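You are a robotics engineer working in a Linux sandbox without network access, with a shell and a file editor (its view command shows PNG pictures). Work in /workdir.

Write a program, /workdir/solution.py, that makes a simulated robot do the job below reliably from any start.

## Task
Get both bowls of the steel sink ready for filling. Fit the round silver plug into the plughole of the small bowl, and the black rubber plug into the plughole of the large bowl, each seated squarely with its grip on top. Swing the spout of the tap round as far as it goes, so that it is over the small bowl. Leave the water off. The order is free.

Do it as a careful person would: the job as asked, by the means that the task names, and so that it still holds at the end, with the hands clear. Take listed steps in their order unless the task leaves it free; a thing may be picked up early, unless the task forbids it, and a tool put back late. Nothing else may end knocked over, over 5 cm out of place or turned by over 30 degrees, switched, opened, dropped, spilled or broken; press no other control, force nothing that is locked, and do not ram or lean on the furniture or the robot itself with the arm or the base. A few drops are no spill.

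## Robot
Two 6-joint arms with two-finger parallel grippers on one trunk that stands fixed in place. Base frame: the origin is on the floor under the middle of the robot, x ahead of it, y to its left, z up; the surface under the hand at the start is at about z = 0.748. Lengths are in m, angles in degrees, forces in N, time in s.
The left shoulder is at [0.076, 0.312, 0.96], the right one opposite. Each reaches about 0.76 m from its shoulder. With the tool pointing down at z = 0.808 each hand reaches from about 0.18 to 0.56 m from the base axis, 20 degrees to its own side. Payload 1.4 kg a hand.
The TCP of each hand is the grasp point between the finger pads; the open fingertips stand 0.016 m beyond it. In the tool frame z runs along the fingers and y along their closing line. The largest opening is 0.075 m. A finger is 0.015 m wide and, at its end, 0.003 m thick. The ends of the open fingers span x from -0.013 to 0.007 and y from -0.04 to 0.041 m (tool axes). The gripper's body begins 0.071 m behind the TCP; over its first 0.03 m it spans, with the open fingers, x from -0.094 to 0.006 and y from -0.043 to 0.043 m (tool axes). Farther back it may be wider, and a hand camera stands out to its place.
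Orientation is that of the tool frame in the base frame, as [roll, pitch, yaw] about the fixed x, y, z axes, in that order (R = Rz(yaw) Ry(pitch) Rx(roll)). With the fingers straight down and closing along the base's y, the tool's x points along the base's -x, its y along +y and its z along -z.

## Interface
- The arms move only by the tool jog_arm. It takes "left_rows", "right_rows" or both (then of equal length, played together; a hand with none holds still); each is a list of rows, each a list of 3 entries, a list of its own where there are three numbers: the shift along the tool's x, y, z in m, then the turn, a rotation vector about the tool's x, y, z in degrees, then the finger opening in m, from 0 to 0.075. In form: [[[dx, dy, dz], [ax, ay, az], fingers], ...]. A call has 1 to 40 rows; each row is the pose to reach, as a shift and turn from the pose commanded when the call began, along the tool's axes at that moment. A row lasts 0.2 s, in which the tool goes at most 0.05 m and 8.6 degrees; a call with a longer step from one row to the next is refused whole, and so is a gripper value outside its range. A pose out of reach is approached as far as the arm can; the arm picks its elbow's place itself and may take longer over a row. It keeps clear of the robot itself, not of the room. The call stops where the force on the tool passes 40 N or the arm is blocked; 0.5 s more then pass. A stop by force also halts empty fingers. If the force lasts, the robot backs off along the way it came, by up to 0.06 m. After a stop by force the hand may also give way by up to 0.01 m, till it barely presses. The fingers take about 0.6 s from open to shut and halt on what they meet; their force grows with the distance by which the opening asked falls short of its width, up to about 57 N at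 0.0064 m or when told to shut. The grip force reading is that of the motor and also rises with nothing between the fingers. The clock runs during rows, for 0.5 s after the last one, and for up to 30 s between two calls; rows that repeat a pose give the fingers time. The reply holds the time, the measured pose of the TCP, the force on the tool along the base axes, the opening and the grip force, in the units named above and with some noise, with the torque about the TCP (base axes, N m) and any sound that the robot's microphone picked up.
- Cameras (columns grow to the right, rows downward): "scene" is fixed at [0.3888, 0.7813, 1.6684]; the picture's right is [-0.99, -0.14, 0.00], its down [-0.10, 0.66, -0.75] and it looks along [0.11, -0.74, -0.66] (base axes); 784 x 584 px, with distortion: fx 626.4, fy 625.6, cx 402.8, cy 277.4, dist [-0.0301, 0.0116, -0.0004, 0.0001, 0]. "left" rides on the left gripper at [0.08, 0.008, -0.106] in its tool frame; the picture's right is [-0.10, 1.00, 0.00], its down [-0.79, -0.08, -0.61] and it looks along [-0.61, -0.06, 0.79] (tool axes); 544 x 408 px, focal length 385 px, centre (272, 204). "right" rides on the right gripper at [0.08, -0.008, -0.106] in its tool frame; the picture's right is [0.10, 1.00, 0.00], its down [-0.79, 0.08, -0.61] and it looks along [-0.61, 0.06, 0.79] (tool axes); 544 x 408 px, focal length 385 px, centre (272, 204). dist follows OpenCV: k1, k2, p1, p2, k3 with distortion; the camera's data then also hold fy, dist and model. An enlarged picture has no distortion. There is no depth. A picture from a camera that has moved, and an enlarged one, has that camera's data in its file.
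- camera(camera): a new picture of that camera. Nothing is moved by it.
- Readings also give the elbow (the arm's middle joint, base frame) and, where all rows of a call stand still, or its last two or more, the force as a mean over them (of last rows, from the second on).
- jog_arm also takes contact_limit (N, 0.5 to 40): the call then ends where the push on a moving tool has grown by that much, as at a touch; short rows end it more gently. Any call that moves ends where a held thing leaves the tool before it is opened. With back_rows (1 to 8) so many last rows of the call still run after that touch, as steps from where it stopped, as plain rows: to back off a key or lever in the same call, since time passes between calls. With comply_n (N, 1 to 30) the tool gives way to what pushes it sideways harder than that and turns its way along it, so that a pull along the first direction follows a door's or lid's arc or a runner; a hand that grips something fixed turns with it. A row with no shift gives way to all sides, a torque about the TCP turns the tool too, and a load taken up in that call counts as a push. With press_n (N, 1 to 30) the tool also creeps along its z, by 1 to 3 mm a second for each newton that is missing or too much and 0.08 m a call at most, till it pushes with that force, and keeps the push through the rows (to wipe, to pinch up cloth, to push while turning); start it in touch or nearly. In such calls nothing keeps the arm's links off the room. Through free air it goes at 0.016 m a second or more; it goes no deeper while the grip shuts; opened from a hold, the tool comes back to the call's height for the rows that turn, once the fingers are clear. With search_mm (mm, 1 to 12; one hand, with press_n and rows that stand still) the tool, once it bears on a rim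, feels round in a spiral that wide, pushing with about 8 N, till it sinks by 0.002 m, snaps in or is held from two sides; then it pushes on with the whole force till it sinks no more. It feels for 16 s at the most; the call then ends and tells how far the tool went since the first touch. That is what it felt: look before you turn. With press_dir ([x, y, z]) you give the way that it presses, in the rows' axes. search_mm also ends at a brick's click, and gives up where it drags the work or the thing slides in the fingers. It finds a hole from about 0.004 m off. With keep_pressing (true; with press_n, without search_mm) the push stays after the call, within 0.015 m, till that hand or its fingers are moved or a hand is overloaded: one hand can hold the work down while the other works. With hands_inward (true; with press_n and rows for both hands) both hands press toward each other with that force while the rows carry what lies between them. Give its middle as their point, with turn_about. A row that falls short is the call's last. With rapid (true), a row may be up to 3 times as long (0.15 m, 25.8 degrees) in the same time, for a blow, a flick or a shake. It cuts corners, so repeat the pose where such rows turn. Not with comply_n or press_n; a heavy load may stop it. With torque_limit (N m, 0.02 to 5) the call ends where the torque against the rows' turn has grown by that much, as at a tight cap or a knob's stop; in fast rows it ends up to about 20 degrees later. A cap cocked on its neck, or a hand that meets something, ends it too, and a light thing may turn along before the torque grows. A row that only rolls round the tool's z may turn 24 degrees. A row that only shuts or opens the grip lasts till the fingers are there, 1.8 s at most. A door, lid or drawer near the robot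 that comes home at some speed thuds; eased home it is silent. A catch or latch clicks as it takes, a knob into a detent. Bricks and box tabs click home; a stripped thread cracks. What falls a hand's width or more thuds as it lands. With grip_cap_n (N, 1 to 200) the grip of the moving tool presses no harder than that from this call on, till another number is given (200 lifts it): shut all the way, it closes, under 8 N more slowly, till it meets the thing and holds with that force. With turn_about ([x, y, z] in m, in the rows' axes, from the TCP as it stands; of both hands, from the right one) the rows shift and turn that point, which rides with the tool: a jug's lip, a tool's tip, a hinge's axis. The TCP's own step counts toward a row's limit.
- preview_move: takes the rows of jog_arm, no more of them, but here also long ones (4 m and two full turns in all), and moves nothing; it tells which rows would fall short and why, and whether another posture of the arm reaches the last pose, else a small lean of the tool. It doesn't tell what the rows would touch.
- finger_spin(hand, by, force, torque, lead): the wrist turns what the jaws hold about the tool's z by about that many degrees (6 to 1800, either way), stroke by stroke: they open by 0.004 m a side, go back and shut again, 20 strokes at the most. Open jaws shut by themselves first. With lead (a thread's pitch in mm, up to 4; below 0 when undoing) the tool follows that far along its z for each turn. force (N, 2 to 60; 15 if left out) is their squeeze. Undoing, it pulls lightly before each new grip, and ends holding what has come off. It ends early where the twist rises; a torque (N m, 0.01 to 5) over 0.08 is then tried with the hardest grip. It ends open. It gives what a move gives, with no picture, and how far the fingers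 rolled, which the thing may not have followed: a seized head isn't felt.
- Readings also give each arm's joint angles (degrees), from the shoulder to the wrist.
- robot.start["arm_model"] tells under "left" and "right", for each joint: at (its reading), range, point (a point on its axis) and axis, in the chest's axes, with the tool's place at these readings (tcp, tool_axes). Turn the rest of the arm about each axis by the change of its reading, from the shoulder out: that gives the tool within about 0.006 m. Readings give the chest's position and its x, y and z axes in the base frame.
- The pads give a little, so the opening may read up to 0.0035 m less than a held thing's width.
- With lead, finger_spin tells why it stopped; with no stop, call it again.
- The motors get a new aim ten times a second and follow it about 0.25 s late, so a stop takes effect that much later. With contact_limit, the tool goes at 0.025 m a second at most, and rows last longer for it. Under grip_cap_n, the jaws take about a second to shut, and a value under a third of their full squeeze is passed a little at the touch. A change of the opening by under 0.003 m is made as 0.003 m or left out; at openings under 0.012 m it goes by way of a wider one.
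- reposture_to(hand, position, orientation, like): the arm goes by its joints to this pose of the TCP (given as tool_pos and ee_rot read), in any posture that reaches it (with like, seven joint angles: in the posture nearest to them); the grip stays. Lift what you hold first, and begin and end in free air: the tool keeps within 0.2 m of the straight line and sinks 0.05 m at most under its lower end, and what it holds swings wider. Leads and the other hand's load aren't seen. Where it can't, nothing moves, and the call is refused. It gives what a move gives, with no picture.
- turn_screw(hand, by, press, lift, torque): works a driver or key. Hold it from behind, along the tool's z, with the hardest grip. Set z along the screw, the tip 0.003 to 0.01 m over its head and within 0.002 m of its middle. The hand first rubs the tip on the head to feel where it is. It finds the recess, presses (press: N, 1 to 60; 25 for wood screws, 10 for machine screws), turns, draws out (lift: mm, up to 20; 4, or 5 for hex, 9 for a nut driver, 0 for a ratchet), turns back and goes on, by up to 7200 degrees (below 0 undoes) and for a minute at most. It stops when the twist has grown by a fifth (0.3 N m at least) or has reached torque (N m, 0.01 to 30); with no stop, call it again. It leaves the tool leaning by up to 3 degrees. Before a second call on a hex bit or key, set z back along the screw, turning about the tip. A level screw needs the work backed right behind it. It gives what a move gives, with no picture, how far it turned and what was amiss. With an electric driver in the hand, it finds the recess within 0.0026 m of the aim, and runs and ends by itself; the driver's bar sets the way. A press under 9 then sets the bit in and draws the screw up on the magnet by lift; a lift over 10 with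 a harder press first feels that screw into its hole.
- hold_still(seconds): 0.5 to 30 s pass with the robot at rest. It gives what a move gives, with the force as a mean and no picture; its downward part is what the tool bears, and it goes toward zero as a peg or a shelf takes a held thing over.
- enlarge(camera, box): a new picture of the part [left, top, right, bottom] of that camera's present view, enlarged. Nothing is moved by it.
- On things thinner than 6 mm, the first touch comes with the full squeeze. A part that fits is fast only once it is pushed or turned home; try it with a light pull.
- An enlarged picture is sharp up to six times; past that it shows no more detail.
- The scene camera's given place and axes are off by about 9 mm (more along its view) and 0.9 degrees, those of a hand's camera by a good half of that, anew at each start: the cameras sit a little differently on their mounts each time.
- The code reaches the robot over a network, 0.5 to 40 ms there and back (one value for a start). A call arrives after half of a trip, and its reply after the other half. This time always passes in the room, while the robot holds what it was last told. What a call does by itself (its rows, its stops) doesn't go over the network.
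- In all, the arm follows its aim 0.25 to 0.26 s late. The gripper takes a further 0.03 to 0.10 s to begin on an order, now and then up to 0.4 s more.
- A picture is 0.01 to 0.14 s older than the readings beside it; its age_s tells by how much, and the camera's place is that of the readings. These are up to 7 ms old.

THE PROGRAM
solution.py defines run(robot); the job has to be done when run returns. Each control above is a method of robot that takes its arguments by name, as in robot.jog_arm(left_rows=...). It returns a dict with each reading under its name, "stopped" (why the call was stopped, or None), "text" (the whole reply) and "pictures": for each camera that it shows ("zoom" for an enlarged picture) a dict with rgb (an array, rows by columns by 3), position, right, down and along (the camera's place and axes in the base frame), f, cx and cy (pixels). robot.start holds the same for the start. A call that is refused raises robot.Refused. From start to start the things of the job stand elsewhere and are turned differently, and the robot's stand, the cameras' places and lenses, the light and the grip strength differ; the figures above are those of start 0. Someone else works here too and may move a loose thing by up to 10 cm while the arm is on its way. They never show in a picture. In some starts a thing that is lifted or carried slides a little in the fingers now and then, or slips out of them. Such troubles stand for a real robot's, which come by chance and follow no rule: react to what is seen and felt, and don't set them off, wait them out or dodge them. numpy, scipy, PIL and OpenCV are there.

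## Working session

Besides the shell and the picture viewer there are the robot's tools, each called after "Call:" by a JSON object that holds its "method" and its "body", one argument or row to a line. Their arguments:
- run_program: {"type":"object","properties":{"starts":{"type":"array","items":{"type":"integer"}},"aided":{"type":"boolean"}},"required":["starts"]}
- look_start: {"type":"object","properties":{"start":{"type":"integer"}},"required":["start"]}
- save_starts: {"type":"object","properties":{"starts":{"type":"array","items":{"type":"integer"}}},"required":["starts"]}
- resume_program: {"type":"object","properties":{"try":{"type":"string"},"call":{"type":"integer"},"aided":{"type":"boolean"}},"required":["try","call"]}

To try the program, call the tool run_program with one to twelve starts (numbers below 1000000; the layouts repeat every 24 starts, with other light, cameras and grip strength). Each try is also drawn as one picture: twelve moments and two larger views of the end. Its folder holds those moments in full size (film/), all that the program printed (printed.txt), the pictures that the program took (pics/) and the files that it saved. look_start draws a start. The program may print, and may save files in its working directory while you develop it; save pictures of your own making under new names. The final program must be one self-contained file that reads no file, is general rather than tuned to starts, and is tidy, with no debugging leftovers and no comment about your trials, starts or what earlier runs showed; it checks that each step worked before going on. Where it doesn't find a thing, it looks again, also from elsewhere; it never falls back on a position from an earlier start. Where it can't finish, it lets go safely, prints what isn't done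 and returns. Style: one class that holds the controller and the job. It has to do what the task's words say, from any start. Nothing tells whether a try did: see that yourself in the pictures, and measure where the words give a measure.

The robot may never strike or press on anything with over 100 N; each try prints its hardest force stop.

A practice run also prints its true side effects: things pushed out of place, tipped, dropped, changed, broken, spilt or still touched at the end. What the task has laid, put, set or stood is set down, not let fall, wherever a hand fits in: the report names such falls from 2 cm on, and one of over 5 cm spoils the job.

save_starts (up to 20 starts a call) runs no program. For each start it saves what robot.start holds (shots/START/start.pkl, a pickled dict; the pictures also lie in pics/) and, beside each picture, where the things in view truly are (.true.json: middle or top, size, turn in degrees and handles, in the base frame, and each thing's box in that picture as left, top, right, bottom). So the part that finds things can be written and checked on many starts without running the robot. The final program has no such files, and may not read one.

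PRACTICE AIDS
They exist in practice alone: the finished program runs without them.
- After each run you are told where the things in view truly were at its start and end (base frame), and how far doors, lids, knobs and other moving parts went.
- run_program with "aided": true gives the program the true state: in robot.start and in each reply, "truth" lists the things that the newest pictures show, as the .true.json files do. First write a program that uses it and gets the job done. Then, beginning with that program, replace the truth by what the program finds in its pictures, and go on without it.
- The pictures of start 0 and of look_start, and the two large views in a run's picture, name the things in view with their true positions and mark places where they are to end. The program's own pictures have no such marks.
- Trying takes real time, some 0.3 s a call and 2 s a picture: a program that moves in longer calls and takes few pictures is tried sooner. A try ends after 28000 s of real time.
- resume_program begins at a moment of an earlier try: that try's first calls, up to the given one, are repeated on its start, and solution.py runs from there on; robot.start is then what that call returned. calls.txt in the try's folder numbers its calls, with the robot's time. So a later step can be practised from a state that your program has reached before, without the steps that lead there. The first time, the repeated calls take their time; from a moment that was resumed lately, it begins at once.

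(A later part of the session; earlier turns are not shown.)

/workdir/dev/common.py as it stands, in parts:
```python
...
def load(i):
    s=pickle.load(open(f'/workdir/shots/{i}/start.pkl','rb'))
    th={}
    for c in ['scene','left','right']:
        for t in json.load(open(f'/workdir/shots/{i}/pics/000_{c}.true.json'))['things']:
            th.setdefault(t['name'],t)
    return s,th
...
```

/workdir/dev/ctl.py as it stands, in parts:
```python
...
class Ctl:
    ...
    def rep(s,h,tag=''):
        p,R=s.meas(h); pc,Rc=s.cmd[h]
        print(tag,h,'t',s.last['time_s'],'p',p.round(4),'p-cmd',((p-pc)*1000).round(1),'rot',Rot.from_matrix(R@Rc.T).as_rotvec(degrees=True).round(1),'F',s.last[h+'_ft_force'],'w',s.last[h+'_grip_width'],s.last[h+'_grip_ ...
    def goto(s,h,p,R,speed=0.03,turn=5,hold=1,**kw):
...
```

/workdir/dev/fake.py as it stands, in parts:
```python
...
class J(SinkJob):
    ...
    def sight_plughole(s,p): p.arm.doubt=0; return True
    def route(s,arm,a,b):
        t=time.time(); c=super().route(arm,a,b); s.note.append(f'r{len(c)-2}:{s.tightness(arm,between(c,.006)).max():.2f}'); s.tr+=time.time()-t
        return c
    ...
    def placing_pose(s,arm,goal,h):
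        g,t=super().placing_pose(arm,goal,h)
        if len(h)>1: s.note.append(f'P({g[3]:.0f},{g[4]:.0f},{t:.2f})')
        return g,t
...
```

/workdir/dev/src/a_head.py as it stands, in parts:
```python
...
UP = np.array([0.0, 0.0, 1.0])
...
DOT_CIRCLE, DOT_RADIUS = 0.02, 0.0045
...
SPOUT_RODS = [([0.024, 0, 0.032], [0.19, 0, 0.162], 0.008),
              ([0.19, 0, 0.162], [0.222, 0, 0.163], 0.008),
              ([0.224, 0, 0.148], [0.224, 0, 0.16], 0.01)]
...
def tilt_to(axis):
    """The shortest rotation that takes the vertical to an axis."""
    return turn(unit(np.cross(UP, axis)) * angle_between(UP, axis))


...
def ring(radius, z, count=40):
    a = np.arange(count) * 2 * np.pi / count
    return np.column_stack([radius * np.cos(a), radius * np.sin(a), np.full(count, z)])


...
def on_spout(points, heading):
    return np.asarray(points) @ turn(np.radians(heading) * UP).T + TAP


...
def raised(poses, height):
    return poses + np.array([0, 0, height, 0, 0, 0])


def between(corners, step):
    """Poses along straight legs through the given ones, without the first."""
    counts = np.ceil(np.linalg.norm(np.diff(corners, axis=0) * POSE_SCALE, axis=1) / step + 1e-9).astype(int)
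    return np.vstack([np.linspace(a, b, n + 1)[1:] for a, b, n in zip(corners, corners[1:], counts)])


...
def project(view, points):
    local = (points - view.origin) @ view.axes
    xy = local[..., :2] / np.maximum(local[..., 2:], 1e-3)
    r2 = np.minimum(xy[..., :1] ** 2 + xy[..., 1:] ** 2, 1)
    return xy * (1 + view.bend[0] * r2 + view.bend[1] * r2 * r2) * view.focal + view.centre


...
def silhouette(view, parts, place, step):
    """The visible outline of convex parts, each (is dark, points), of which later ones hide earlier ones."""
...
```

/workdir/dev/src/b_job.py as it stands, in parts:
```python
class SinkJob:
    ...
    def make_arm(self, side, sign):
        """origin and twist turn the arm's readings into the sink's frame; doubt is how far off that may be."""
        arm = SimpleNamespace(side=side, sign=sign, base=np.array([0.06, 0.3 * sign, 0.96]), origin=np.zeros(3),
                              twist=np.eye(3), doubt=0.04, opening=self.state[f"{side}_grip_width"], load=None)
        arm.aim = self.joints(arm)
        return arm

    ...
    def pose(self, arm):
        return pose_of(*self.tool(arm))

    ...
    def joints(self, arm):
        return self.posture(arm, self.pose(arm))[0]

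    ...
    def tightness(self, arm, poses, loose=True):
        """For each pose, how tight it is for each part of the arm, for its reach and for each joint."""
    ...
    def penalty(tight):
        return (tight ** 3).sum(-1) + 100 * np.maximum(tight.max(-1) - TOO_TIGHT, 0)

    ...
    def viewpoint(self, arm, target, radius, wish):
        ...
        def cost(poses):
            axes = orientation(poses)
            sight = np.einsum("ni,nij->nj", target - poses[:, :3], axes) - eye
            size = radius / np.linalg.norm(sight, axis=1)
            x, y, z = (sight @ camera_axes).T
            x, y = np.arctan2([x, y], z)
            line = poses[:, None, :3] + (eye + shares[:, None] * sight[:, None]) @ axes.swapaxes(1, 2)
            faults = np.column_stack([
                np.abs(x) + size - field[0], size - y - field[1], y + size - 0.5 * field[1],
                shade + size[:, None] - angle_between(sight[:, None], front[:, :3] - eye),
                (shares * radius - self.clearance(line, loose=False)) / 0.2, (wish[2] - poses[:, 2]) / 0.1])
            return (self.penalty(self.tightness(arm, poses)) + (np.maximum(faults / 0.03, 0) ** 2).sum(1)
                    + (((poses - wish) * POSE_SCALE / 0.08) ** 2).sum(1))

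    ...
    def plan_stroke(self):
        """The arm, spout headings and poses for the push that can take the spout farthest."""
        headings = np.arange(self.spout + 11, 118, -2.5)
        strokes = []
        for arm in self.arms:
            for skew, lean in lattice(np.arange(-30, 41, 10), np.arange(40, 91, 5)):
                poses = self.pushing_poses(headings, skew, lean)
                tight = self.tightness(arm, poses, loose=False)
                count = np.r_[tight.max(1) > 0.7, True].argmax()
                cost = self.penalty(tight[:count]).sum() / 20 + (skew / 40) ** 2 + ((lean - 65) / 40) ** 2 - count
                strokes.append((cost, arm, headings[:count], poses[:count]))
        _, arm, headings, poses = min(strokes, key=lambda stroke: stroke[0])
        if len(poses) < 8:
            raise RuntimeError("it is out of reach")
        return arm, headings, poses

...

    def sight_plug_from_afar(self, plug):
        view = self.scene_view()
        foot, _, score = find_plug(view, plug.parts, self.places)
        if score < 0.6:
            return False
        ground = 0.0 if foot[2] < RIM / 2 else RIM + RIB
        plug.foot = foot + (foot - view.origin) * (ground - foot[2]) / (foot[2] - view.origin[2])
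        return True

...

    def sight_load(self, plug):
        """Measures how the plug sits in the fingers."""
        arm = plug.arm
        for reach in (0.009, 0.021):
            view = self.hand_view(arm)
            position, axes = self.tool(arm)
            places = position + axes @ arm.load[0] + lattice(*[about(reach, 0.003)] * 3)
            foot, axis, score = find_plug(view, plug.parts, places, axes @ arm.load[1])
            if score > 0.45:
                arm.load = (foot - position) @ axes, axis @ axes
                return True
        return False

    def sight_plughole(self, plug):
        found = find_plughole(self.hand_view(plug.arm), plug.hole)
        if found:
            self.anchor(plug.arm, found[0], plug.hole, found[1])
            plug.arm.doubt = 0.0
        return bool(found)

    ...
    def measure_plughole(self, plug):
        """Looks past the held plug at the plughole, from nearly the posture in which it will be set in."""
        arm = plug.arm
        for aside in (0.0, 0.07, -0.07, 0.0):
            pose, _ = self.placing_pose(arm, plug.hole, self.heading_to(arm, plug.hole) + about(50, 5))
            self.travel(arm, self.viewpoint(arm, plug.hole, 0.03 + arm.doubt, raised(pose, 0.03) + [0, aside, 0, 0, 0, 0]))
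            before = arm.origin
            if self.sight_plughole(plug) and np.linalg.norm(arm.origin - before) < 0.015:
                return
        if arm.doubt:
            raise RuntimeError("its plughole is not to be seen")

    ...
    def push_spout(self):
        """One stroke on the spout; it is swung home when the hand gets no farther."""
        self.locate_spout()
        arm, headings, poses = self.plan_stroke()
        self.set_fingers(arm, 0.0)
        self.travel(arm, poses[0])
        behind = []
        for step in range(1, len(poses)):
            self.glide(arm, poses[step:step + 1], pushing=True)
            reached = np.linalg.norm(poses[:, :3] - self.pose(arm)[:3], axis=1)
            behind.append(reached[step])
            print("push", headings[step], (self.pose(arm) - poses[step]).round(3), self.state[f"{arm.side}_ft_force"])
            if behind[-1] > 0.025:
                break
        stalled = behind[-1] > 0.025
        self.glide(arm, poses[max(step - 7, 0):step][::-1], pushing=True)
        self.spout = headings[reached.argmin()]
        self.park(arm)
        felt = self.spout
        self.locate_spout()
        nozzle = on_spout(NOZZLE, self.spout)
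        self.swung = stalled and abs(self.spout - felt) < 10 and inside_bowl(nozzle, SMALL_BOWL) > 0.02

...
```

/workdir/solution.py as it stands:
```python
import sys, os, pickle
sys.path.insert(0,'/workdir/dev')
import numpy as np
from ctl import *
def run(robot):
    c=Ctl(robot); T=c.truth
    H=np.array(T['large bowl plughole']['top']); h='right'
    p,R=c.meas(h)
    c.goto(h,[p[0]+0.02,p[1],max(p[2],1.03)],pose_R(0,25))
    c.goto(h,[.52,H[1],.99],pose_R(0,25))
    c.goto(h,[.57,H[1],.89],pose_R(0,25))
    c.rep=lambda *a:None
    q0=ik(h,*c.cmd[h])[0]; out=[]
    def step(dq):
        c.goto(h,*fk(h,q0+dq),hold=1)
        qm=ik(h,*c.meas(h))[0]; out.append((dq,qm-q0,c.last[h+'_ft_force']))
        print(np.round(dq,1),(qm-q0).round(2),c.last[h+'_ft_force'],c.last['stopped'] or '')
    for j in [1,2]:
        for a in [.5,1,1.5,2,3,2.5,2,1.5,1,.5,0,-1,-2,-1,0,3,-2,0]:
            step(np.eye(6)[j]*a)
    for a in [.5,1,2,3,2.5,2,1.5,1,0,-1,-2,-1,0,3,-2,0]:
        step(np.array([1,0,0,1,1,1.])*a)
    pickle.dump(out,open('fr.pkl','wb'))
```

```bash
cd /workdir/dev; python - <<'E'
s=open('src/b_job.py').read()
s=s.replace("np.arange(40, 91, 5)","np.arange(40, 86, 5)")
s=s.replace("return (self.penalty(self.tightness(arm, poses)) + (np.maximum(faults","return (20 * self.penalty(self.tightness(arm, poses)) + (np.maximum(faults")
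s=s.replace("plug.hole, 0.03 + arm.doubt,","plug.hole, 0.025 + arm.doubt / 2,")
open('src/b_job.py','w').write(s)
s=open('fake.py').read()
s=s.replace("""s.note.append(f'r{len(c)-2}:{s.tightness(arm,between(c,.006)).max():.2f}')""","""T=s.tightness(arm,between(c,.006)); s.note.append(f'r{len(c)-2}:{T.max():.2f}'+s.name(arm,T.max(0).argmax()))""")
s=s.replace("    def route(","""    def name(s,arm,k): return (['f']*6+['L']*(10 if arm.load else 0)+['b']*4+['stalk','cyl','cyl','j6','j5','cam','fa','fa','reach']+['q%d'%i for i in range(6)])[k]
    def route(""")
s=s.replace("""s.note.append(f'P({g[3]:.0f},{g[4]:.0f},{t:.2f})')""","""T=s.tightness(arm,raised(g,.005)); T[6:16]=0; s.note.append(f'P({g[3]:.0f},{g[4]:.0f},{T.max():.2f}{s.name(arm,T.argmax())})')""")
open('fake.py','w').write(s)
E
cat src/a_head.py src/b_job.py > main.py; python fake.py 0 11; python fake.py
```

```text
0 [True, True] True 4s 3s 48 r0:0.92q3 |
   r2:0.06f |
   V[-19,10,0,1,2] r0:0.05q3 V[5,-2,48,0,4] r0:0.05q3 G(6,18,0.56) V[2,0,18,0,0] r0:0.04f G(6,18,0.56) r0:0.43f P(-32,18,0.21f) V[7,66,59,7,0] r2:0.28L P(-32,18,0.21f) r2:0.17L V[0,0,18,0,1] r0:0.24f r2:0.14cam |
   V[-9,0,0,0,1] r0:0.03q3 V[-72,3,0,-1,13] r0:0.09reach G(-4,46,0.18) V[-36,2,6,0,-3] r0:0.06f G(-4,46,0.18) r0:0.52f P(24,46,0.30cam) V[10,-79,0,-1,-11] r0:0.67L P(24,46,0.30cam) r0:0.23cam V[-19,-16,14,7,-13] r0:0.44f r2:0.18cam |
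   S(r,215-132,skew40,lean85) r0:0.36q4 r0:0.04f |
   S(l,151-118,skew0,lean75) r0:0.22f r0:0.29f |
  
11 [True, True] True 5s 4s 49 r0:0.00f |
   r0:0.00f |
   V[-47,26,0,1,7] r0:0.07reach V[4,14,48,2,4] r0:0.05q3 G(-6,32,0.52) V[1,0,17,0,0] r0:0.04f G(-6,32,0.52) r0:0.40f P(-35,32,0.53cam) V[-32,-11,24,-13,-4] r2:0.56cam P(-35,32,0.53cam) r0:0.56cam V[9,-6,7,-2,4] r0:0.35cam r2:0.21cam |
   V[-30,2,0,0,5] r0:0.06reach V[-102,7,0,-1,17] r0:0.11reach G(-5,60,0.48) V[-43,3,0,0,-10] r0:0.05f G(-5,60,0.48) r0:0.48f P(-35,60,0.32cam) V[-74,53,37,-5,-43] r0:0.72L P(-35,60,0.32cam) r2:0.20cam V[-23,26,4,-11,-18] r2:0.31f r2:0.18cam |
   S(r,215-138,skew30,lean85) r0:0.36reach r0:0.00f |
   S(l,151-118,skew20,lean80) r0:0.15f r2:0.21f |
  
0 [True, True] True 4s 3s 48 | G(6,18,0.56) P(-32,18,0.21f) G(-4,46,0.18) P(24,46,0.30cam) S(r,215-132,skew40,lean85) S(l,151-118,skew0,lean75) maxroute 0.92q3
1 [True, True] True 4s 3s 48 | G(0,18,0.56) P(-32,18,0.21f) G(-5,42,0.00) P(24,42,0.21cam) S(r,215-132,skew40,lean85) S(l,151-118,skew0,lean75) maxroute 0.91q3
2 [True, True] True 3s 2s 49 | G(9,34,0.52) P(-37,34,0.58cam) G(2,20,0.00) P(-1,20,0.00f) S(r,215-132,skew40,lean85) S(l,151-118,skew0,lean75) maxroute 0.86q3
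3 [True, True] True 3s 2s 49 | G(17,28,0.53) P(-35,28,0.36cam) G(2,44,0.15) P(25,44,0.26cam) S(r,215-142,skew30,lean85) S(l,154-118,skew10,lean85) maxroute 0.52f
4 [True, True] True 4s 3s 49 | G(15,26,0.54) P(-35,26,0.28cam) G(-0,38,0.06) P(24,38,0.11cam) S(r,215-148,skew30,lean85) S(l,158-118,skew10,lean85) maxroute 0.53f
5 [True, True] True 4s 3s 41 | G(2,22,0.55) P(-37,22,0.21f) G(-3,20,0.00) P(-6,20,0.00f) S(r,215-130,skew30,lean85) maxroute 0.91q3
6 [True, True] True 4s 3s 47 | G(4,22,0.55) P(-37,22,0.21f) G(3,28,0.00) P(10,28,0.11cam) S(r,215-138,skew40,lean85) S(l,151-118,skew0,lean75) maxroute 0.55f
7 [True, True] True 4s 3s 48 | G(5,18,0.56) P(-32,18,0.21f) G(-3,30,0.00) P(9,30,0.20cam) S(r,215-132,skew40,lean85) S(l,151-118,skew0,lean75) maxroute 0.90q3
8 [True, True] True 3s 3s 41 | G(17,28,0.53) P(-36,28,0.35cam) G(-8,26,0.00) P(-11,26,0.09cam) S(r,215-125,skew30,lean85) maxroute 0.97q3
9 [True, True] True 4s 2s 46 | G(21,10,0.57) P(-16,10,0.21f) G(12,34,0.00) P(20,34,0.11cam) S(r,215-145,skew40,lean85) S(l,156-118,skew0,lean75) maxroute 0.54f
10 [True, True] True 4s 3s 49 | G(6,26,0.54) P(-35,26,0.28cam) G(2,34,0.04) P(19,34,0.13cam) S(r,215-148,skew30,lean85) S(l,158-118,skew10,lean85) maxroute 0.54f
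11 [True, True] True 5s 4s 49 | G(-6,32,0.52) P(-35,32,0.53cam) G(-5,60,0.48) P(-35,60,0.32cam) S(r,215-138,skew30,lean85) S(l,151-118,skew20,lean80) maxroute 0.72L
12 [True, True] True 5s 4s 47 | G(22,22,0.55) P(-35,22,0.21f) G(14,46,0.00) P(29,46,0.13cam) S(r,215-160,skew30,lean85) S(l,171-118,skew10,lean85) maxroute 0.72f
13 [True, True] True 4s 3s 49 | G(2,30,0.53) P(-35,30,0.44cam) G(-5,48,0.02) P(30,48,0.15cam) S(r,215-142,skew30,lean85) S(l,154-118,skew10,lean85) maxroute 0.51f
14 [True, True] True 3s 2s 47 | G(32,14,0.56) P(-27,14,0.22f) G(7,20,0.07) P(5,20,0.00f) S(r,215-138,skew40,lean85) S(l,151-118,skew0,lean75) maxroute 0.56f
15 [True, True] True 4s 3s 48 | G(2,18,0.56) P(-32,18,0.21f) G(-9,32,0.08) P(14,32,0.18cam) S(r,215-132,skew40,lean85) S(l,151-118,skew0,lean75) maxroute 0.89q3
16 [True, True] True 4s 3s 48 | G(13,18,0.56) P(-32,18,0.19f) G(-0,22,0.00) P(-1,22,0.00f) S(r,215-132,skew40,lean85) S(l,151-118,skew0,lean75) maxroute 0.91q3
17 [True, True] True 4s 3s 41 | G(2,28,0.53) P(-36,28,0.35cam) G(-6,28,0.14) P(-16,28,0.12cam) S(r,215-125,skew30,lean85) maxroute 0.93q3
18 [True, True] True 3s 2s 48 | G(9,18,0.56) P(-32,18,0.23f) G(3,18,0.03) P(-1,18,0.00f) S(r,215-132,skew40,lean85) S(l,151-118,skew0,lean75) maxroute 0.90q3
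19 [True, True] True 4s 3s 48 | G(-0,18,0.56) P(-32,18,0.21f) G(0,42,0.07) P(24,42,0.21cam) S(r,215-132,skew40,lean85) S(l,151-118,skew0,lean75) maxroute 0.87q3
20 [True, True] True 4s 3s 48 | G(12,18,0.56) P(-32,18,0.18f) G(-6,44,0.00) P(24,44,0.26cam) S(r,215-132,skew40,lean85) S(l,151-118,skew0,lean75) maxroute 0.90q3
21 [True, True] True 3s 2s 48 | G(-1,22,0.55) P(-37,22,0.21f) G(13,18,0.05) P(-1,18,0.00f) S(r,215-132,skew40,lean85) S(l,151-118,skew0,lean75) maxroute 0.90q3
22 [True, True] True 6s 4s 49 | G(20,28,0.53) P(-35,28,0.36cam) G(-3,36,0.00) P(20,36,0.20cam) S(r,215-142,skew30,lean85) S(l,154-118,skew10,lean85) maxroute 0.54f
23 [True, True] True 4s 3s 41 | G(-2,26,0.54) P(-37,26,0.26cam) G(-8,26,0.00) P(-6,26,0.13cam) S(r,215-130,skew30,lean85) maxroute 0.92q3
```

```bash
cd /workdir/dev; cat > src/c_debug.py <<'E'


# ---------------- debugging tail (not part of the final program) ----------------
import pickle, traceback, time as _time
_LOG = open("debug.txt", "w")
_N = [0]
_JOB = [None]
def log(*a):
    _LOG.write(" ".join(str(x) for x in a) + "\n"); _LOG.flush()
def mm(v): return str((np.asarray(v) * 1000).round(1).tolist()).replace(" ", "")
def dg(v): return str(np.round(v, 1).tolist()).replace(" ", "")
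def ps(p): return mm(p[:3]) + dg(p[3:])
def _save(view, pts, text):
    _N[0] += 1
    im = np.clip(np.exp(view.log) - 10, 0, 255); im = (255 * (im / 255) ** 0.75).astype(np.uint8)
    im[view.free == 0] = im[view.free == 0] * 0.8 + [0, 0, 40]
    for u in (project(view, pts) if len(pts) else []):
        if np.abs(u).max() < 2000: cv2.circle(im, tuple(np.round(u).astype(int).tolist()), 1, (0, 255, 0), -1)
    cv2.putText(im, f"{_N[0]} {text}", (4, im.shape[0] - 8), 0, 0.6, (255, 255, 0), 2)
    cv2.imwrite(f"dbg_{_N[0]:03d}.jpg", im[..., ::-1])
    return _N[0]
_find_plug, _find_plughole, _find_spout, _align = find_plug, find_plughole, find_spout, align_camera
def find_plug(view, parts, places, axis=UP):
    foot, ax, score = _find_plug(view, parts, places, axis)
    place = lambda p: p @ tilt_to(ax).T + foot
    n = _save(view, place(silhouette(view, parts, place, 0.004)[0]), f"plug {score:.2f}")
    log(f"   #{n} plug", mm(foot), "tilt", dg(np.degrees(ax[:2])), f"score {score:.2f}")
    return foot, ax, score
def find_plughole(view, expected):
    r = _find_plughole(view, expected)
    n = _save(view, ring(DOT_CIRCLE, 0, 12)[1::2] @ r[1].T + r[0] if r else [], "hole" if r else "NO hole")
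    log(f"   #{n} hole", r and (mm(r[0] - expected), dg(Rotation.from_matrix(r[1]).as_rotvec(degrees=True))))
    return r
def find_spout(view, headings):
    h, s = _find_spout(view, headings)
    n = _save(view, np.vstack([on_spout(np.linspace(a, b, 6), h) for a, b, _ in SPOUT_RODS]), f"spout {h} {s:.2f}")
    log(f"   #{n} spout", h, f"{s:.2f}")
    return h, s
def align_camera(*a):
    r = _align(*a); log("   align", mm(r[0]), f"{r[2]:.2f}"); return r
class Debug(SinkJob):
    def jog(self, arm, rows, **options):
        try: super().jog(arm, rows, **options)
        finally:
            s = self.state
            log(f"      jog {arm.side[0]} t{s['time_s']} n{len(rows)}", ps(self.pose(arm)), "lead", dg(arm.aim - self.joints(arm)), "F", s[arm.side + "_ft_force"], "w", s[arm.side + "_grip_width"], s[arm.side + "_grip_force"], s["stopped"] or "", [(k, v) for k, v in s.items() if "reach" in k] or "", s["text"][-400:].replace("\n", "; ") if options or s["stopped"] else "")
def _wrap(name):
    f = getattr(SinkJob, name)
    def g(self, *a, **k):
        d = [getattr(x, "name", None) or getattr(x, "side", None) or (ps(x) if isinstance(x, np.ndarray) and x.shape == (6,) else x if np.isscalar(x) else "") for x in a]
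        log(" " * (2 if name in ("travel", "settle", "rise") else 0) + name, *d)
        try: r = f(self, *a, **k)
        except RuntimeError as e:
            log("!!", name, e); raise
        if name in ("sight_plughole", "sight_plug"): log("   origin", mm(a[0].arm.origin), "twist", dg(Rotation.from_matrix(a[0].arm.twist).as_rotvec(degrees=True)), a[0].arm.doubt, r)
        if name == "sight_load": log("   load", mm(a[0].arm.load[0]), dg(np.degrees([np.arctan2(-a[0].arm.load[1][0], -a[0].arm.load[1][2]), a[0].arm.load[1][1]])), r)
        return r
    setattr(Debug, name, g)
for _n in "travel settle rise press_down park sight_plughole sight_plug sight_load locate_plug locate_spout pick_up measure_plughole set_down fit_plug push_spout recover".split(): _wrap(_n)
def run(robot):
    job = _JOB[0] = Debug(robot)
    try: job.run()
    except Exception:
        log(traceback.format_exc()); print(traceback.format_exc()[-900:])
    print("END", [(p.seated, p.foot is not None and mm(p.foot - p.hole)) for p in job.plugs], job.swung, job.spout, "pics", _N[0], "t", job.state["time_s"])
E
cat > build.sh <<'E'
#!/bin/bash
cd /workdir/dev; cat src/a_head.py src/b_job.py > main.py
if [ "$1" = final ]; then cp main.py ../solution.py; else cat main.py src/c_debug.py > ../solution.py; fi
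python -m py_compile ../solution.py
E
chmod +x build.sh; sed -i 's/            print("push", headings/            log("push", headings/' src/b_job.py; ./build.sh
```

```text
(no output)
```

Call:
{"method": "run_program", "body": {
  "starts": [0]
}}

```text
start 0: the program ran to its end; ended at 648 s after 511 calls; force stops 0; side effects: none; picture: runs/007_start0/film.png
truly, at the start (base frame, m): plug middle [0.491, 0.348, 0.919], turned -136.0 degrees; small bowl plughole top [0.555, 0.1, 0.748], turned -90.0 degrees; large bowl plug middle [0.712, -0.34, 0.776], turned -140.0 degrees; large bowl plughole top [0.585, -0.305, 0.748], turned -90.0 degrees; tap spout middle [0.664, -0.143, 1.017], turned to 50.0 degrees (shut 0.0, open 115.0); pot scraper middle [0.683, -0.184, 0.815], turned -90.0 degrees; mixer tap lever middle [0.787, -0.094, 1.009], turned to -0.0 degrees (shut 0.0, open 28.0); dish liquid bottle middle [0.28, -0.655, 0.852], turned -100.0 degrees
truly, at the end (base frame, m): plug middle [0.555, 0.095, 0.761], turned -177.0 degrees; small bowl plughole top [0.555, 0.1, 0.748], turned -90.0 degrees; large bowl plug middle [0.587, -0.305, 0.776], turned -100.0 degrees; large bowl plughole top [0.585, -0.305, 0.748], turned -90.0 degrees; tap spout middle [0.685, 0.006, 1.017], turned to 115.0 degrees (shut 0.0, open 115.0); garden spray trigger middle [0.065, -0.657, 1.018], turned to -0.0 degrees (shut 0.0, open 20.0); dish liquid bottle middle [0.28, -0.655, 0.852], turned -100.0 degrees; garden spray bottle middle [0.096, -0.666, 0.918], turned -105.0 degrees; lemon cleaner bottle middle [0.243, -0.796, 0.893], turned -10.0 degrees
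truly, parts that move: tap spout turns from 0 (shut) to 115 (open) degrees: 50 at the start, 50 to 115 on the way, 115 at the end; mixer tap lever turns from 0 (shut) to 28 (open) degrees: -0 at the start, -0 to -0 on the way, -0 at the end; garden spray trigger turns from 0 (shut) to 20 (open) degrees: -0 at the start, -0 to -0 on the way, -0 at the end
END [(np.False_, '[1.3,-6.0,-2.0]'), (np.True_, '[2.2,1.7,-1.6]')] True 136.0 pics 124 t 647.9
```

```bash
cd /workdir/runs/007_start0; wc debug.txt; head -c 14000 debug.txt | cut -c1-420 | head -95
```

```text
  793  7357 64294 debug.txt
   align [76.1,8.4,-100.9] 0.90
   align [80.6,-5.3,-108.1] 0.95
   align [-187.9,1092.0,931.4] 0.77
locate_spout
   #1 spout 203.0 0.63
park left
  travel left [-306.7,690.7,302.0][20.0,25.0,0.0]
      jog l t4.8 n10 [-308.5,691.0,304.2][19.8,25.5,-0.2] lead [-0.6,-0.2,0.4,-0.5,0.7,-0.7] F [0.7, 2.0, 2.2] w 0.0749 0.0   
park right
  travel right [-306.7,-69.3,302.0][-20.0,25.0,0.0]
      jog r t9.4 n20 [-307.7,-68.9,303.6][-20.0,25.6,-0.1] lead [-0.2,-0.2,-0.6,0.4,0.4,-0.2] F [0.5, 0.9, -2.5] w 0.0749 0.1   
locate_plug silver plug
   #2 plug [-90.5,653.2,155.4] tilt [0.6,0.6] score 0.83
fit_plug silver plug
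pick_up silver plug
      jog l t11.8 n4 [-309.0,690.4,303.6][20.1,25.6,0.1] lead [0.2,0.1,0.1,-0.3,-0.2,0.3] F [2.1, 0.8, 2.5] w 0.06 0.1   
  travel left [-150.4,415.5,245.0][-21.8,11.1,0.0]
      jog l t16.8 n22 [-150.6,415.1,242.9][-21.6,10.8,-0.0] lead [-0.1,0.6,-0.5,0.3,-0.3,0.4] F [-5.4, 3.8, -2.6] w 0.06 0.0   
sight_plughole silver plug
   #3 hole ('[-6.4,9.3,-8.9]', '[-1.0,2.9,2.7]')
   origin [582.7,-302.7,745.1] twist [-1.5,-2.3,3.1] 0.0 True
  travel left [-197.6,651.0,293.1][7.1,14.6,0.0]
      jog l t21.9 n17 [-198.6,649.6,294.5][6.9,14.8,0.1] lead [0.4,-0.4,-0.6,0.3,-0.3,0.2] F [-2.4, -0.2, -3.7] w 0.06 0.1   
sight_plug silver plug 0.15
   #4 plug [-88.1,648.4,156.7] tilt [0.2,0.8] score 0.70
   origin [582.7,-302.7,745.1] twist [-1.5,-2.3,3.1] 0.0 True
  travel left [-86.2,648.8,227.7][11.0,20.2,0.0]
      jog l t26.0 n10 [-84.9,650.4,226.2][11.1,19.6,0.2] lead [-0.3,-0.1,0.8,-1.1,0.1,-0.2] F [-4.8, 0.4, -0.9] w 0.06 0.0   
sight_plug silver plug 0.13
   #5 plug [-88.2,648.5,156.8] tilt [-0.4,0.4] score 0.83
   origin [582.7,-302.7,745.1] twist [-1.5,-2.3,3.1] 0.0 True
  travel left [-88.2,648.5,210.8][11.0,20.0,0.0]
      jog l t28.6 n3 [-85.3,648.5,209.5][11.1,20.3,-0.1] lead [-0.2,-1.3,0.9,-0.1,-0.2,-0.1] F [10.3, 1.5, 2.7] w 0.06 0.0   
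  settle left [-88.2,648.5,185.8][11.0,20.0,0.0]
      jog l t30.2 n5 [-87.6,649.1,187.1][10.9,20.3,0.1] lead [-0.2,-1.2,0.7,-0.3,0.0,0.0] F [6.0, 0.2, 1.3] w 0.06 0.1   
sight_plug silver plug 0.02
   #6 plug [-88.3,648.8,157.2] tilt [-0.5,0.2] score 0.80
   origin [582.7,-302.7,745.1] twist [-1.5,-2.3,3.1] 0.0 True
      jog l t33.2 n4 [-87.4,649.4,186.7][11.0,20.7,0.0] lead [-0.2,-0.8,-0.1,0.5,0.1,0.1] F [4.9, 0.5, 1.5] w 0.019 56.9   
  rise left 0.02
      jog l t34.7 n5 [-88.2,649.1,203.7][11.0,20.3,0.1] lead [-0.2,-1.0,-0.7,0.6,0.0,0.1] F [-2.9, 0.5, -3.0] w 0.019 56.8   
sight_load silver plug
   #7 plug [-89.4,648.9,174.4] tilt [-0.4,0.2] score 0.69
   load [11.2,-0.1,27.2] [20.0,0.4] True
measure_plughole silver plug
  travel left [-107.1,379.9,126.5][-34.9,19.7,0.4]
      jog l t42.2 n25 [-104.8,381.7,120.6][-34.7,19.1,0.4] lead [-0.4,-0.2,0.2,-0.3,-0.3,-0.0] F [0.1, -0.5, 0.1] w 0.019 57.1   
sight_plughole silver plug
   #8 hole ('[1.2,-1.0,0.2]', '[-0.8,0.1,0.0]')
   origin [584.1,-302.0,745.7] twist [-2.2,-1.9,3.3] 0.0 True
set_down silver plug 
  travel left [-29.0,404.2,49.4][-31.7,20.0,0.4]
      jog l t46.7 n11 [-32.1,403.1,42.2][-32.1,18.8,0.2] lead [0.4,-0.5,1.4,-1.2,-0.3,-0.3] F [-2.8, 0.6, 0.5] w 0.019 57.1   
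sight_load silver plug
   #9 plug [-34.8,404.8,13.7] tilt [1.6,-1.8] score 0.82
   load [12.1,-0.1,26.0] [21.1,-0.4] True
  settle left [-28.1,404.3,36.6][-31.7,21.1,-0.4]
      jog l t49.3 n4 [-30.5,404.9,29.4][-31.8,20.4,-0.6] lead [0.2,-1.5,0.2,-0.1,-0.4,-0.2] F [3.2, -1.9, -1.4] w 0.019 57.2   
      jog l t50.5 n3 [-27.7,405.0,34.4][-31.6,21.0,-0.4] lead [0.1,-1.5,-0.4,0.5,-0.4,-0.2] F [3.9, -1.5, -2.4] w 0.019 56.6   
press_down left 12
      jog l t53.8 n14 [-21.2,401.8,26.8][-31.5,23.2,-0.0] lead [0.2,-1.3,-2.4,4.8,-0.4,-0.0] F [-2.8, 0.9, 10.2] w 0.019 56.2   t_mean force: [0.69, 0.29, -0.78]; right_wrist_torque: [-0.05, -0.04, -0.04]; right_grip_width: 0.0749; right_grip_force: 0.1; right_joint angles: [-21.0, -22.2, 0.0, 106.3, 69.8, 89.6, -0.9]; right_elbow: [-0.0139, -0.2709, 1.205]; left joints allow a turn about the tool's z of: [110.0, -13
sight_load silver plug
   #10 plug [-22.3,402.2,-2.0] tilt [0.5,0.4] score 0.81
   load [12.8,0.0,26.0] [23.5,0.6] True
  rise left 0.018
      jog l t56.6 n5 [-20.5,401.4,28.2][-31.6,23.5,-0.1] lead [-0.0,-2.1,-2.0,3.3,0.1,-0.0] F [-3.3, 0.7, 2.5] w 0.019 56.7   
sight_load silver plug
   #11 plug [-22.0,402.3,-0.6] tilt [0.7,0.2] score 0.83
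   load [13.1,-0.0,25.7] [23.9,0.5] True
  settle left [-28.8,404.0,36.8][-31.7,23.9,0.5]
      jog l t59.2 n4 [-22.3,401.0,29.4][-31.8,25.6,0.5] lead [-0.2,-2.2,0.1,2.5,0.5,0.2] F [5.1, -1.5, 0.5] w 0.019 56.9   
      jog l t60.5 n4 [-32.1,405.1,28.8][-31.7,23.1,0.4] lead [-0.1,-2.0,-0.8,0.7,0.3,0.2] F [4.7, -1.3, -1.1] w 0.019 57.1   
      jog l t61.9 n4 [-35.3,407.4,31.8][-31.6,22.1,0.0] lead [-0.1,-1.8,-0.5,-1.1,-0.1,0.3] F [0.3, 0.0, -2.5] w 0.019 57.1   
      jog l t63.2 n4 [-32.6,405.7,36.1][-31.7,23.4,0.4] lead [-0.2,-0.8,-0.6,-0.6,0.2,0.2] F [4.8, -1.2, -2.1] w 0.019 57.0   
      jog l t64.3 n3 [-30.6,404.7,35.1][-31.9,23.6,0.5] lead [-0.1,0.8,-0.9,-0.5,0.0,0.1] F [-5.3, 2.5, 0.4] w 0.019 57.0   
press_down left 12
      jog l t67.7 n14 [-29.1,403.7,26.5][-31.9,23.8,0.5] lead [-0.1,-0.2,-0.7,0.9,0.0,0.2] F [-2.5, 1.7, 12.3] w 0.019 56.9   ht_mean force: [0.8, 0.32, -0.54]; right_wrist_torque: [-0.04, -0.05, -0.03]; right_grip_width: 0.0749; right_grip_force: 0.1; right_joint angles: [-21.0, -22.2, 0.0, 106.3, 69.9, 89.6, -0.9]; right_elbow: [-0.014, -0.2711, 1.2039]; left joints allow a turn about the tool's z of: [110.0, -130.
sight_load silver plug
   #12 plug [-30.8,404.6,-2.1] tilt [1.0,-0.4] score 0.86
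   load [13.6,-0.3,25.1] [24.9,0.7] True
      jog l t70.5 n4 [-17.5,404.9,22.7][-31.3,26.2,1.6] lead [-0.4,-0.4,-0.6,3.6,-0.6,-0.1] F [0.4, 1.6, 9.2] w 0.06 0.0   
  rise left 0.03
      jog l t72.2 n6 [-12.8,399.9,24.7][-31.3,28.0,1.6] lead [-0.0,-3.1,-3.3,7.2,-0.1,0.2] F [3.4, -0.6, -1.0] w 0.06 0.1   
  travel left [-25.3,400.3,65.8][-32.3,24.3,1.6]
      jog l t73.8 n5 [-31.8,402.5,61.2][-32.2,22.5,1.1] lead [-0.2,-1.7,-0.6,-0.9,0.3,0.4] F [-1.0, 0.2, -2.5] w 0.06 0.1   
sight_plug silver plug 0.13
   #13 plug [-28.5,399.7,-1.5] tilt [-0.2,0.0] score 0.79
   origin [584.1,-302.0,745.7] twist [-2.2,-1.9,3.3] 0.0 True
fit_plug silver plug
pick_up silver plug
      jog l t76.7 n4 [-31.7,402.3,61.6][-32.2,22.5,1.1] lead [-0.1,-1.3,-0.5,-0.6,0.3,0.2] F [-0.2, 1.2, -1.2] w 0.06 0.2   
  travel left [-28.8,399.8,69.7][-32.2,20.9,0.0]
      jog l t78.0 n3 [-34.0,401.1,62.6][-32.3,19.6,-0.4] lead [0.2,0.4,-1.0,-0.1,-0.1,-0.2] F [-6.5, 2.5, 0.4] w 0.06 0.1   
sight_plug silver plug 0.13
   #14 plug [-28.2,400.5,-1.9] tilt [-0.2,0.1] score 0.79
```

View /workdir/runs/007_start0/film.png

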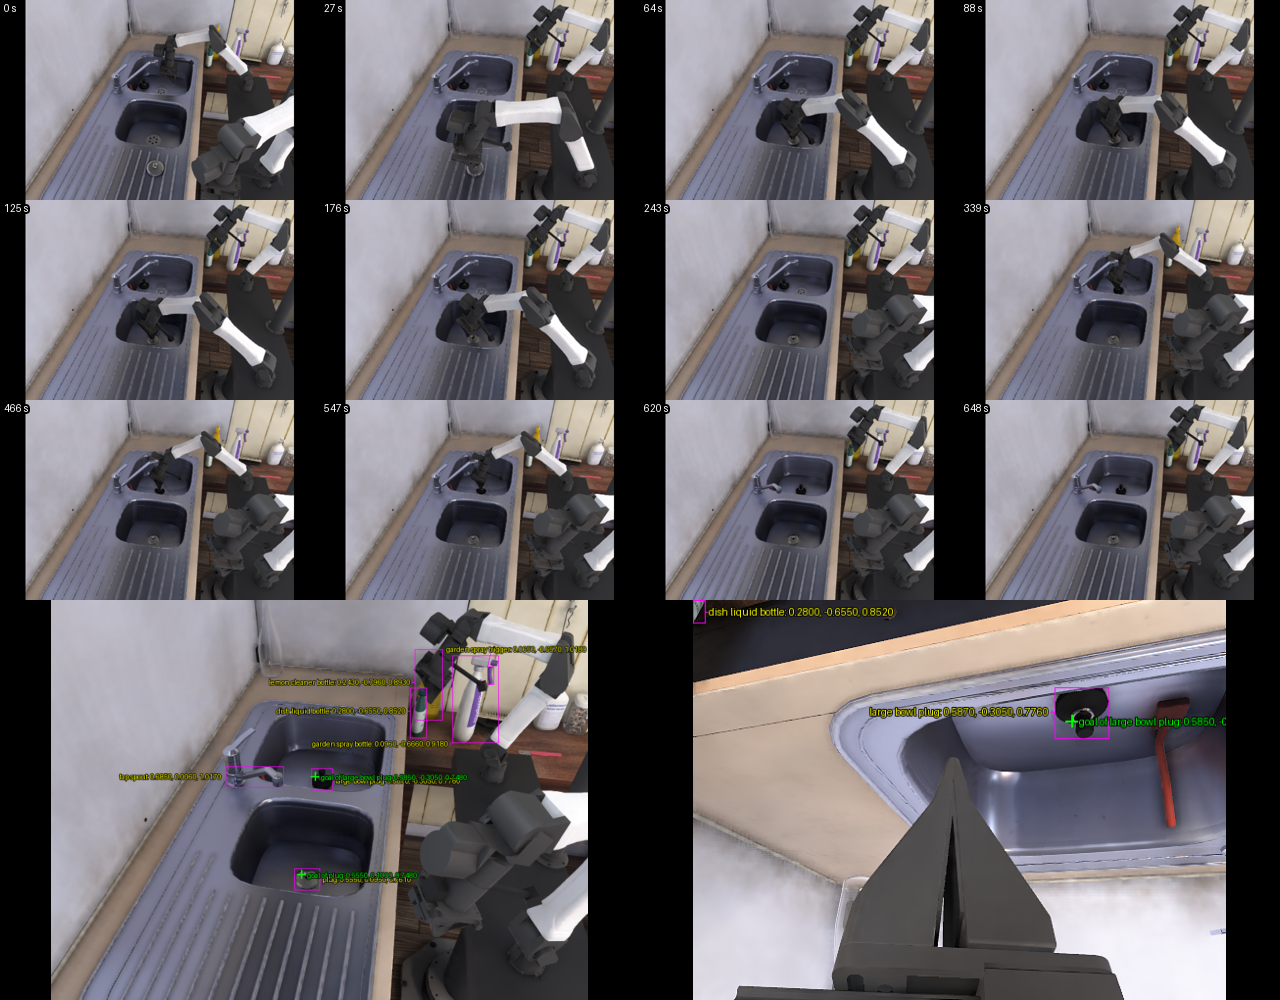

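```bash
cd /workdir/runs/007_start0; grep -n "push\|fit_plug\|!!" debug.txt | cut -c1-150; sed -n 1,30p calls.txt | cut -c1-200; grep -A22 "^locate_plug black" debug.txt | cut -c1-170
```

```text
14:fit_plug silver plug
89:fit_plug silver plug
139:fit_plug silver plug
222:fit_plug silver plug
305:fit_plug black plug
403:fit_plug black plug
510:fit_plug black plug
601:fit_plug black plug
691:push_spout
698:push 211.5 [ 0.     0.001 -0.     0.111  0.101  0.016] [5.8, -1.5, 0.9]
700:push 209.0 [-0.001 -0.    -0.001  0.105  0.363  0.194] [5.5, -1.5, 0.7]
702:push 206.5 [-0.     0.001 -0.001  0.111  0.197  0.043] [5.1, -0.9, 0.2]
704:push 204.0 [ 0.002 -0.004 -0.002 -0.977 -0.234 -0.264] [5.8, -1.7, -0.4]
706:push 201.5 [ 0.002 -0.003 -0.002 -0.797 -0.123  0.078] [6.1, -1.2, 0.1]
708:push 199.0 [ 0.001 -0.002 -0.002 -0.819 -0.199  0.391] [6.1, -1.7, -0.9]
710:push 196.5 [ 0.001 -0.003 -0.003 -0.726 -0.412  0.428] [6.8, -1.4, -0.1]
712:push 194.0 [ 0.    -0.003 -0.003 -0.815 -0.282  0.303] [0.7, -0.7, -2.6]
714:push 191.5 [-0.    -0.002 -0.003 -0.833 -0.621  0.456] [5.0, -0.3, -0.4]
716:push 189.0 [-0.    -0.003 -0.003 -0.534 -0.529  0.503] [5.5, -0.8, -0.1]
718:push 186.5 [ 0.    -0.003 -0.003 -0.425 -0.504  0.38 ] [5.9, 0.0, 0.8]
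720:push 184.0 [-0.    -0.004 -0.004 -0.627 -0.604  0.373] [5.7, -0.2, -0.8]
722:push 181.5 [-0.    -0.004 -0.004 -0.514 -0.759  0.149] [5.0, 0.5, -0.9]
724:push 179.0 [-0.    -0.004 -0.004 -0.713 -0.853  0.112] [4.2, 0.2, -0.1]
726:push 176.5 [-0.    -0.004 -0.004 -0.539 -1.022  0.421] [-1.8, -1.8, -0.1]
728:push 174.0 [ 0.    -0.002 -0.005 -0.403 -0.725  0.009] [-2.9, -2.2, 0.6]
730:push 171.5 [ 0.    -0.002 -0.005 -0.398 -0.61  -0.036] [-4.9, -2.8, -0.3]
732:push 169.0 [ 0.001 -0.002 -0.005 -0.313 -0.853  0.112] [-4.1, -3.0, -1.1]
734:push 166.5 [ 0.001 -0.002 -0.005 -0.699 -0.711 -0.047] [-3.9, -3.4, -1.0]
736:push 164.0 [-0.    -0.004 -0.005 -0.695 -0.793 -0.129] [-3.2, -3.3, -0.5]
738:push 161.5 [-0.001 -0.004 -0.005 -0.897 -0.993 -0.152] [-4.9, -4.8, -1.6]
740:push 159.0 [-0.    -0.003 -0.005 -0.589 -0.87  -0.226] [-2.6, -3.5, -0.1]
742:push 156.5 [-0.001 -0.003 -0.005 -0.675 -0.912 -0.44 ] [-5.0, -5.4, -1.2]
744:push 154.0 [-0.    -0.002 -0.005 -0.383 -0.749 -0.284] [-4.2, -2.5, -1.5]
746:push 151.5 [-0.001 -0.003 -0.004 -0.573 -0.908 -0.454] [-4.7, -4.0, -1.0]
748:push 149.0 [-0.    -0.002 -0.004 -0.082 -0.645 -0.284] [-3.3, -4.3, -1.7]
750:push 146.5 [-0.001 -0.003 -0.004 -0.268 -0.786 -0.51 ] [-4.9, -5.5, -1.4]
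752:push 144.0 [-0.001 -0.002 -0.003 -0.471 -0.504 -0.406] [-3.8, -4.4, -1.1]
754:push 141.5 [-0.001 -0.002 -0.003 -0.454 -0.428 -0.636] [-4.4, -4.6, -0.5]
756:push 139.0 [-0.001 -0.002 -0.003 -0.371 -0.309 -0.359] [-8.2, -8.3, -1.7]
758:push 136.5 [-0.005 -0.01  -0.003 -2.673 -0.462 -1.845] [-11.1, -8.9, -1.2]
760:push 134.0 [-1.000e-02 -1.900e-02 -2.000e-03 -5.215e+00 -8.630e-01 -4.052e+00] [-14.7, -10.4, -0.5]
768:push_spout
776:push 144.5 [-0.001 -0.002 -0.004 -0.431 -0.338  0.112] [-0.5, -0.7, -2.4]
778:push 142.0 [-0.001 -0.001 -0.003 -0.053 -0.258  0.24 ] [-0.3, 0.0, -1.7]
780:push 139.5 [-0.001 -0.001 -0.001 -0.409 -0.122  0.034] [1.1, -2.1, 1.5]
782:push 137.0 [-0.004 -0.005 -0.004 -1.04  -0.652 -0.408] [-6.7, 0.3, -1.7]
784:push 134.5 [-0.011 -0.013 -0.004 -2.431 -0.934 -1.499] [-9.4, 0.4, -0.6]
786:push 132.0 [-1.800e-02 -1.900e-02 -3.000e-03 -4.042e+00 -1.004e+00 -2.452e+00] [-12.5, 1.2, -0.3]
1 1.8 s camera
2 4.8 s jog_arm
3 9.4 s jog_arm
4 9.4 s camera
5 11.8 s jog_arm
6 16.8 s jog_arm
7 17.9 s hold_still
8 17.9 s camera
9 21.9 s jog_arm
10 23.0 s hold_still
11 23.0 s camera
12 26.0 s jog_arm
13 27.1 s hold_still
14 27.1 s camera
15 28.6 s jog_arm
16 30.2 s jog_arm
17 31.2 s hold_still
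18 31.2 s camera
19 33.2 s jog_arm
20 34.7 s jog_arm
21 35.7 s hold_still
22 35.8 s camera
23 42.2 s jog_arm
24 43.3 s hold_still
25 43.3 s camera
26 46.7 s jog_arm
27 47.8 s hold_still
28 47.8 s camera
29 49.3 s jog_arm
30 50.5 s jog_arm
locate_plug black plug
   #43 plug [127.9,-43.3,-7.7] tilt [0.4,0.6] score 0.83
fit_plug black plug
pick_up black plug
      jog r t244.9 n4 [-307.9,-68.6,307.1][-19.9,26.2,0.0] lead [-0.2,0.2,-0.1,0.2,0.2,-0.1] F [-0.1, -1.4, -0.5] w 0.06 0.1   
  travel right [-107.0,-0.3,245.0][-1.3,10.6,0.0]
      jog r t248.5 n15 [-108.9,-1.1,242.8][-1.3,10.2,-0.2] lead [0.2,1.0,-1.1,0.4,0.4,-0.1] F [-5.0, 0.6, -2.6] w 0.06 0.1   
sight_plughole black plug
   #44 hole ('[-1.7,12.7,-8.8]', '[0.3,2.2,2.5]')
   origin [585.1,-304.0,743.5] twist [0.7,-2.2,2.4] 0.0 True
  travel right [-50.3,-30.9,244.9][-3.9,23.0,0.0]
      jog r t251.6 n7 [-46.7,-30.5,247.0][-4.0,23.6,0.1] lead [-0.2,0.5,0.5,-0.3,0.3,-0.3] F [-0.5, 0.8, -0.1] w 0.06 0.0   
sight_plug black plug 0.15
   #45 plug [126.3,-37.8,-0.0] tilt [-0.1,-0.1] score 0.81
   origin [585.1,-304.0,743.5] twist [0.7,-2.2,2.4] 0.0 True
  travel right [88.8,-35.5,86.0][-3.7,44.6,0.0]
      jog r t256.6 n15 [91.2,-36.0,89.6][-3.7,44.8,-0.1] lead [0.1,0.5,1.0,-1.2,-0.1,0.2] F [-5.3, 0.5, 1.9] w 0.06 0.0   
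sight_plug black plug 0.13
   #46 plug [130.7,-35.3,-2.0] tilt [-1.0,0.1] score 0.85
   origin [585.1,-304.0,743.5] twist [0.7,-2.2,2.4] 0.0 True
  travel right [130.7,-35.3,71.0][-3.4,50.0,0.0]
      jog r t259.4 n5 [133.8,-33.1,73.7][-3.2,50.2,0.0] lead [-0.1,0.2,1.5,-1.5,0.2,0.2] F [-6.9, 0.9, 0.8] w 0.06 0.1   
  settle right [130.7,-35.3,46.0][-3.4,50.0,0.0]
```

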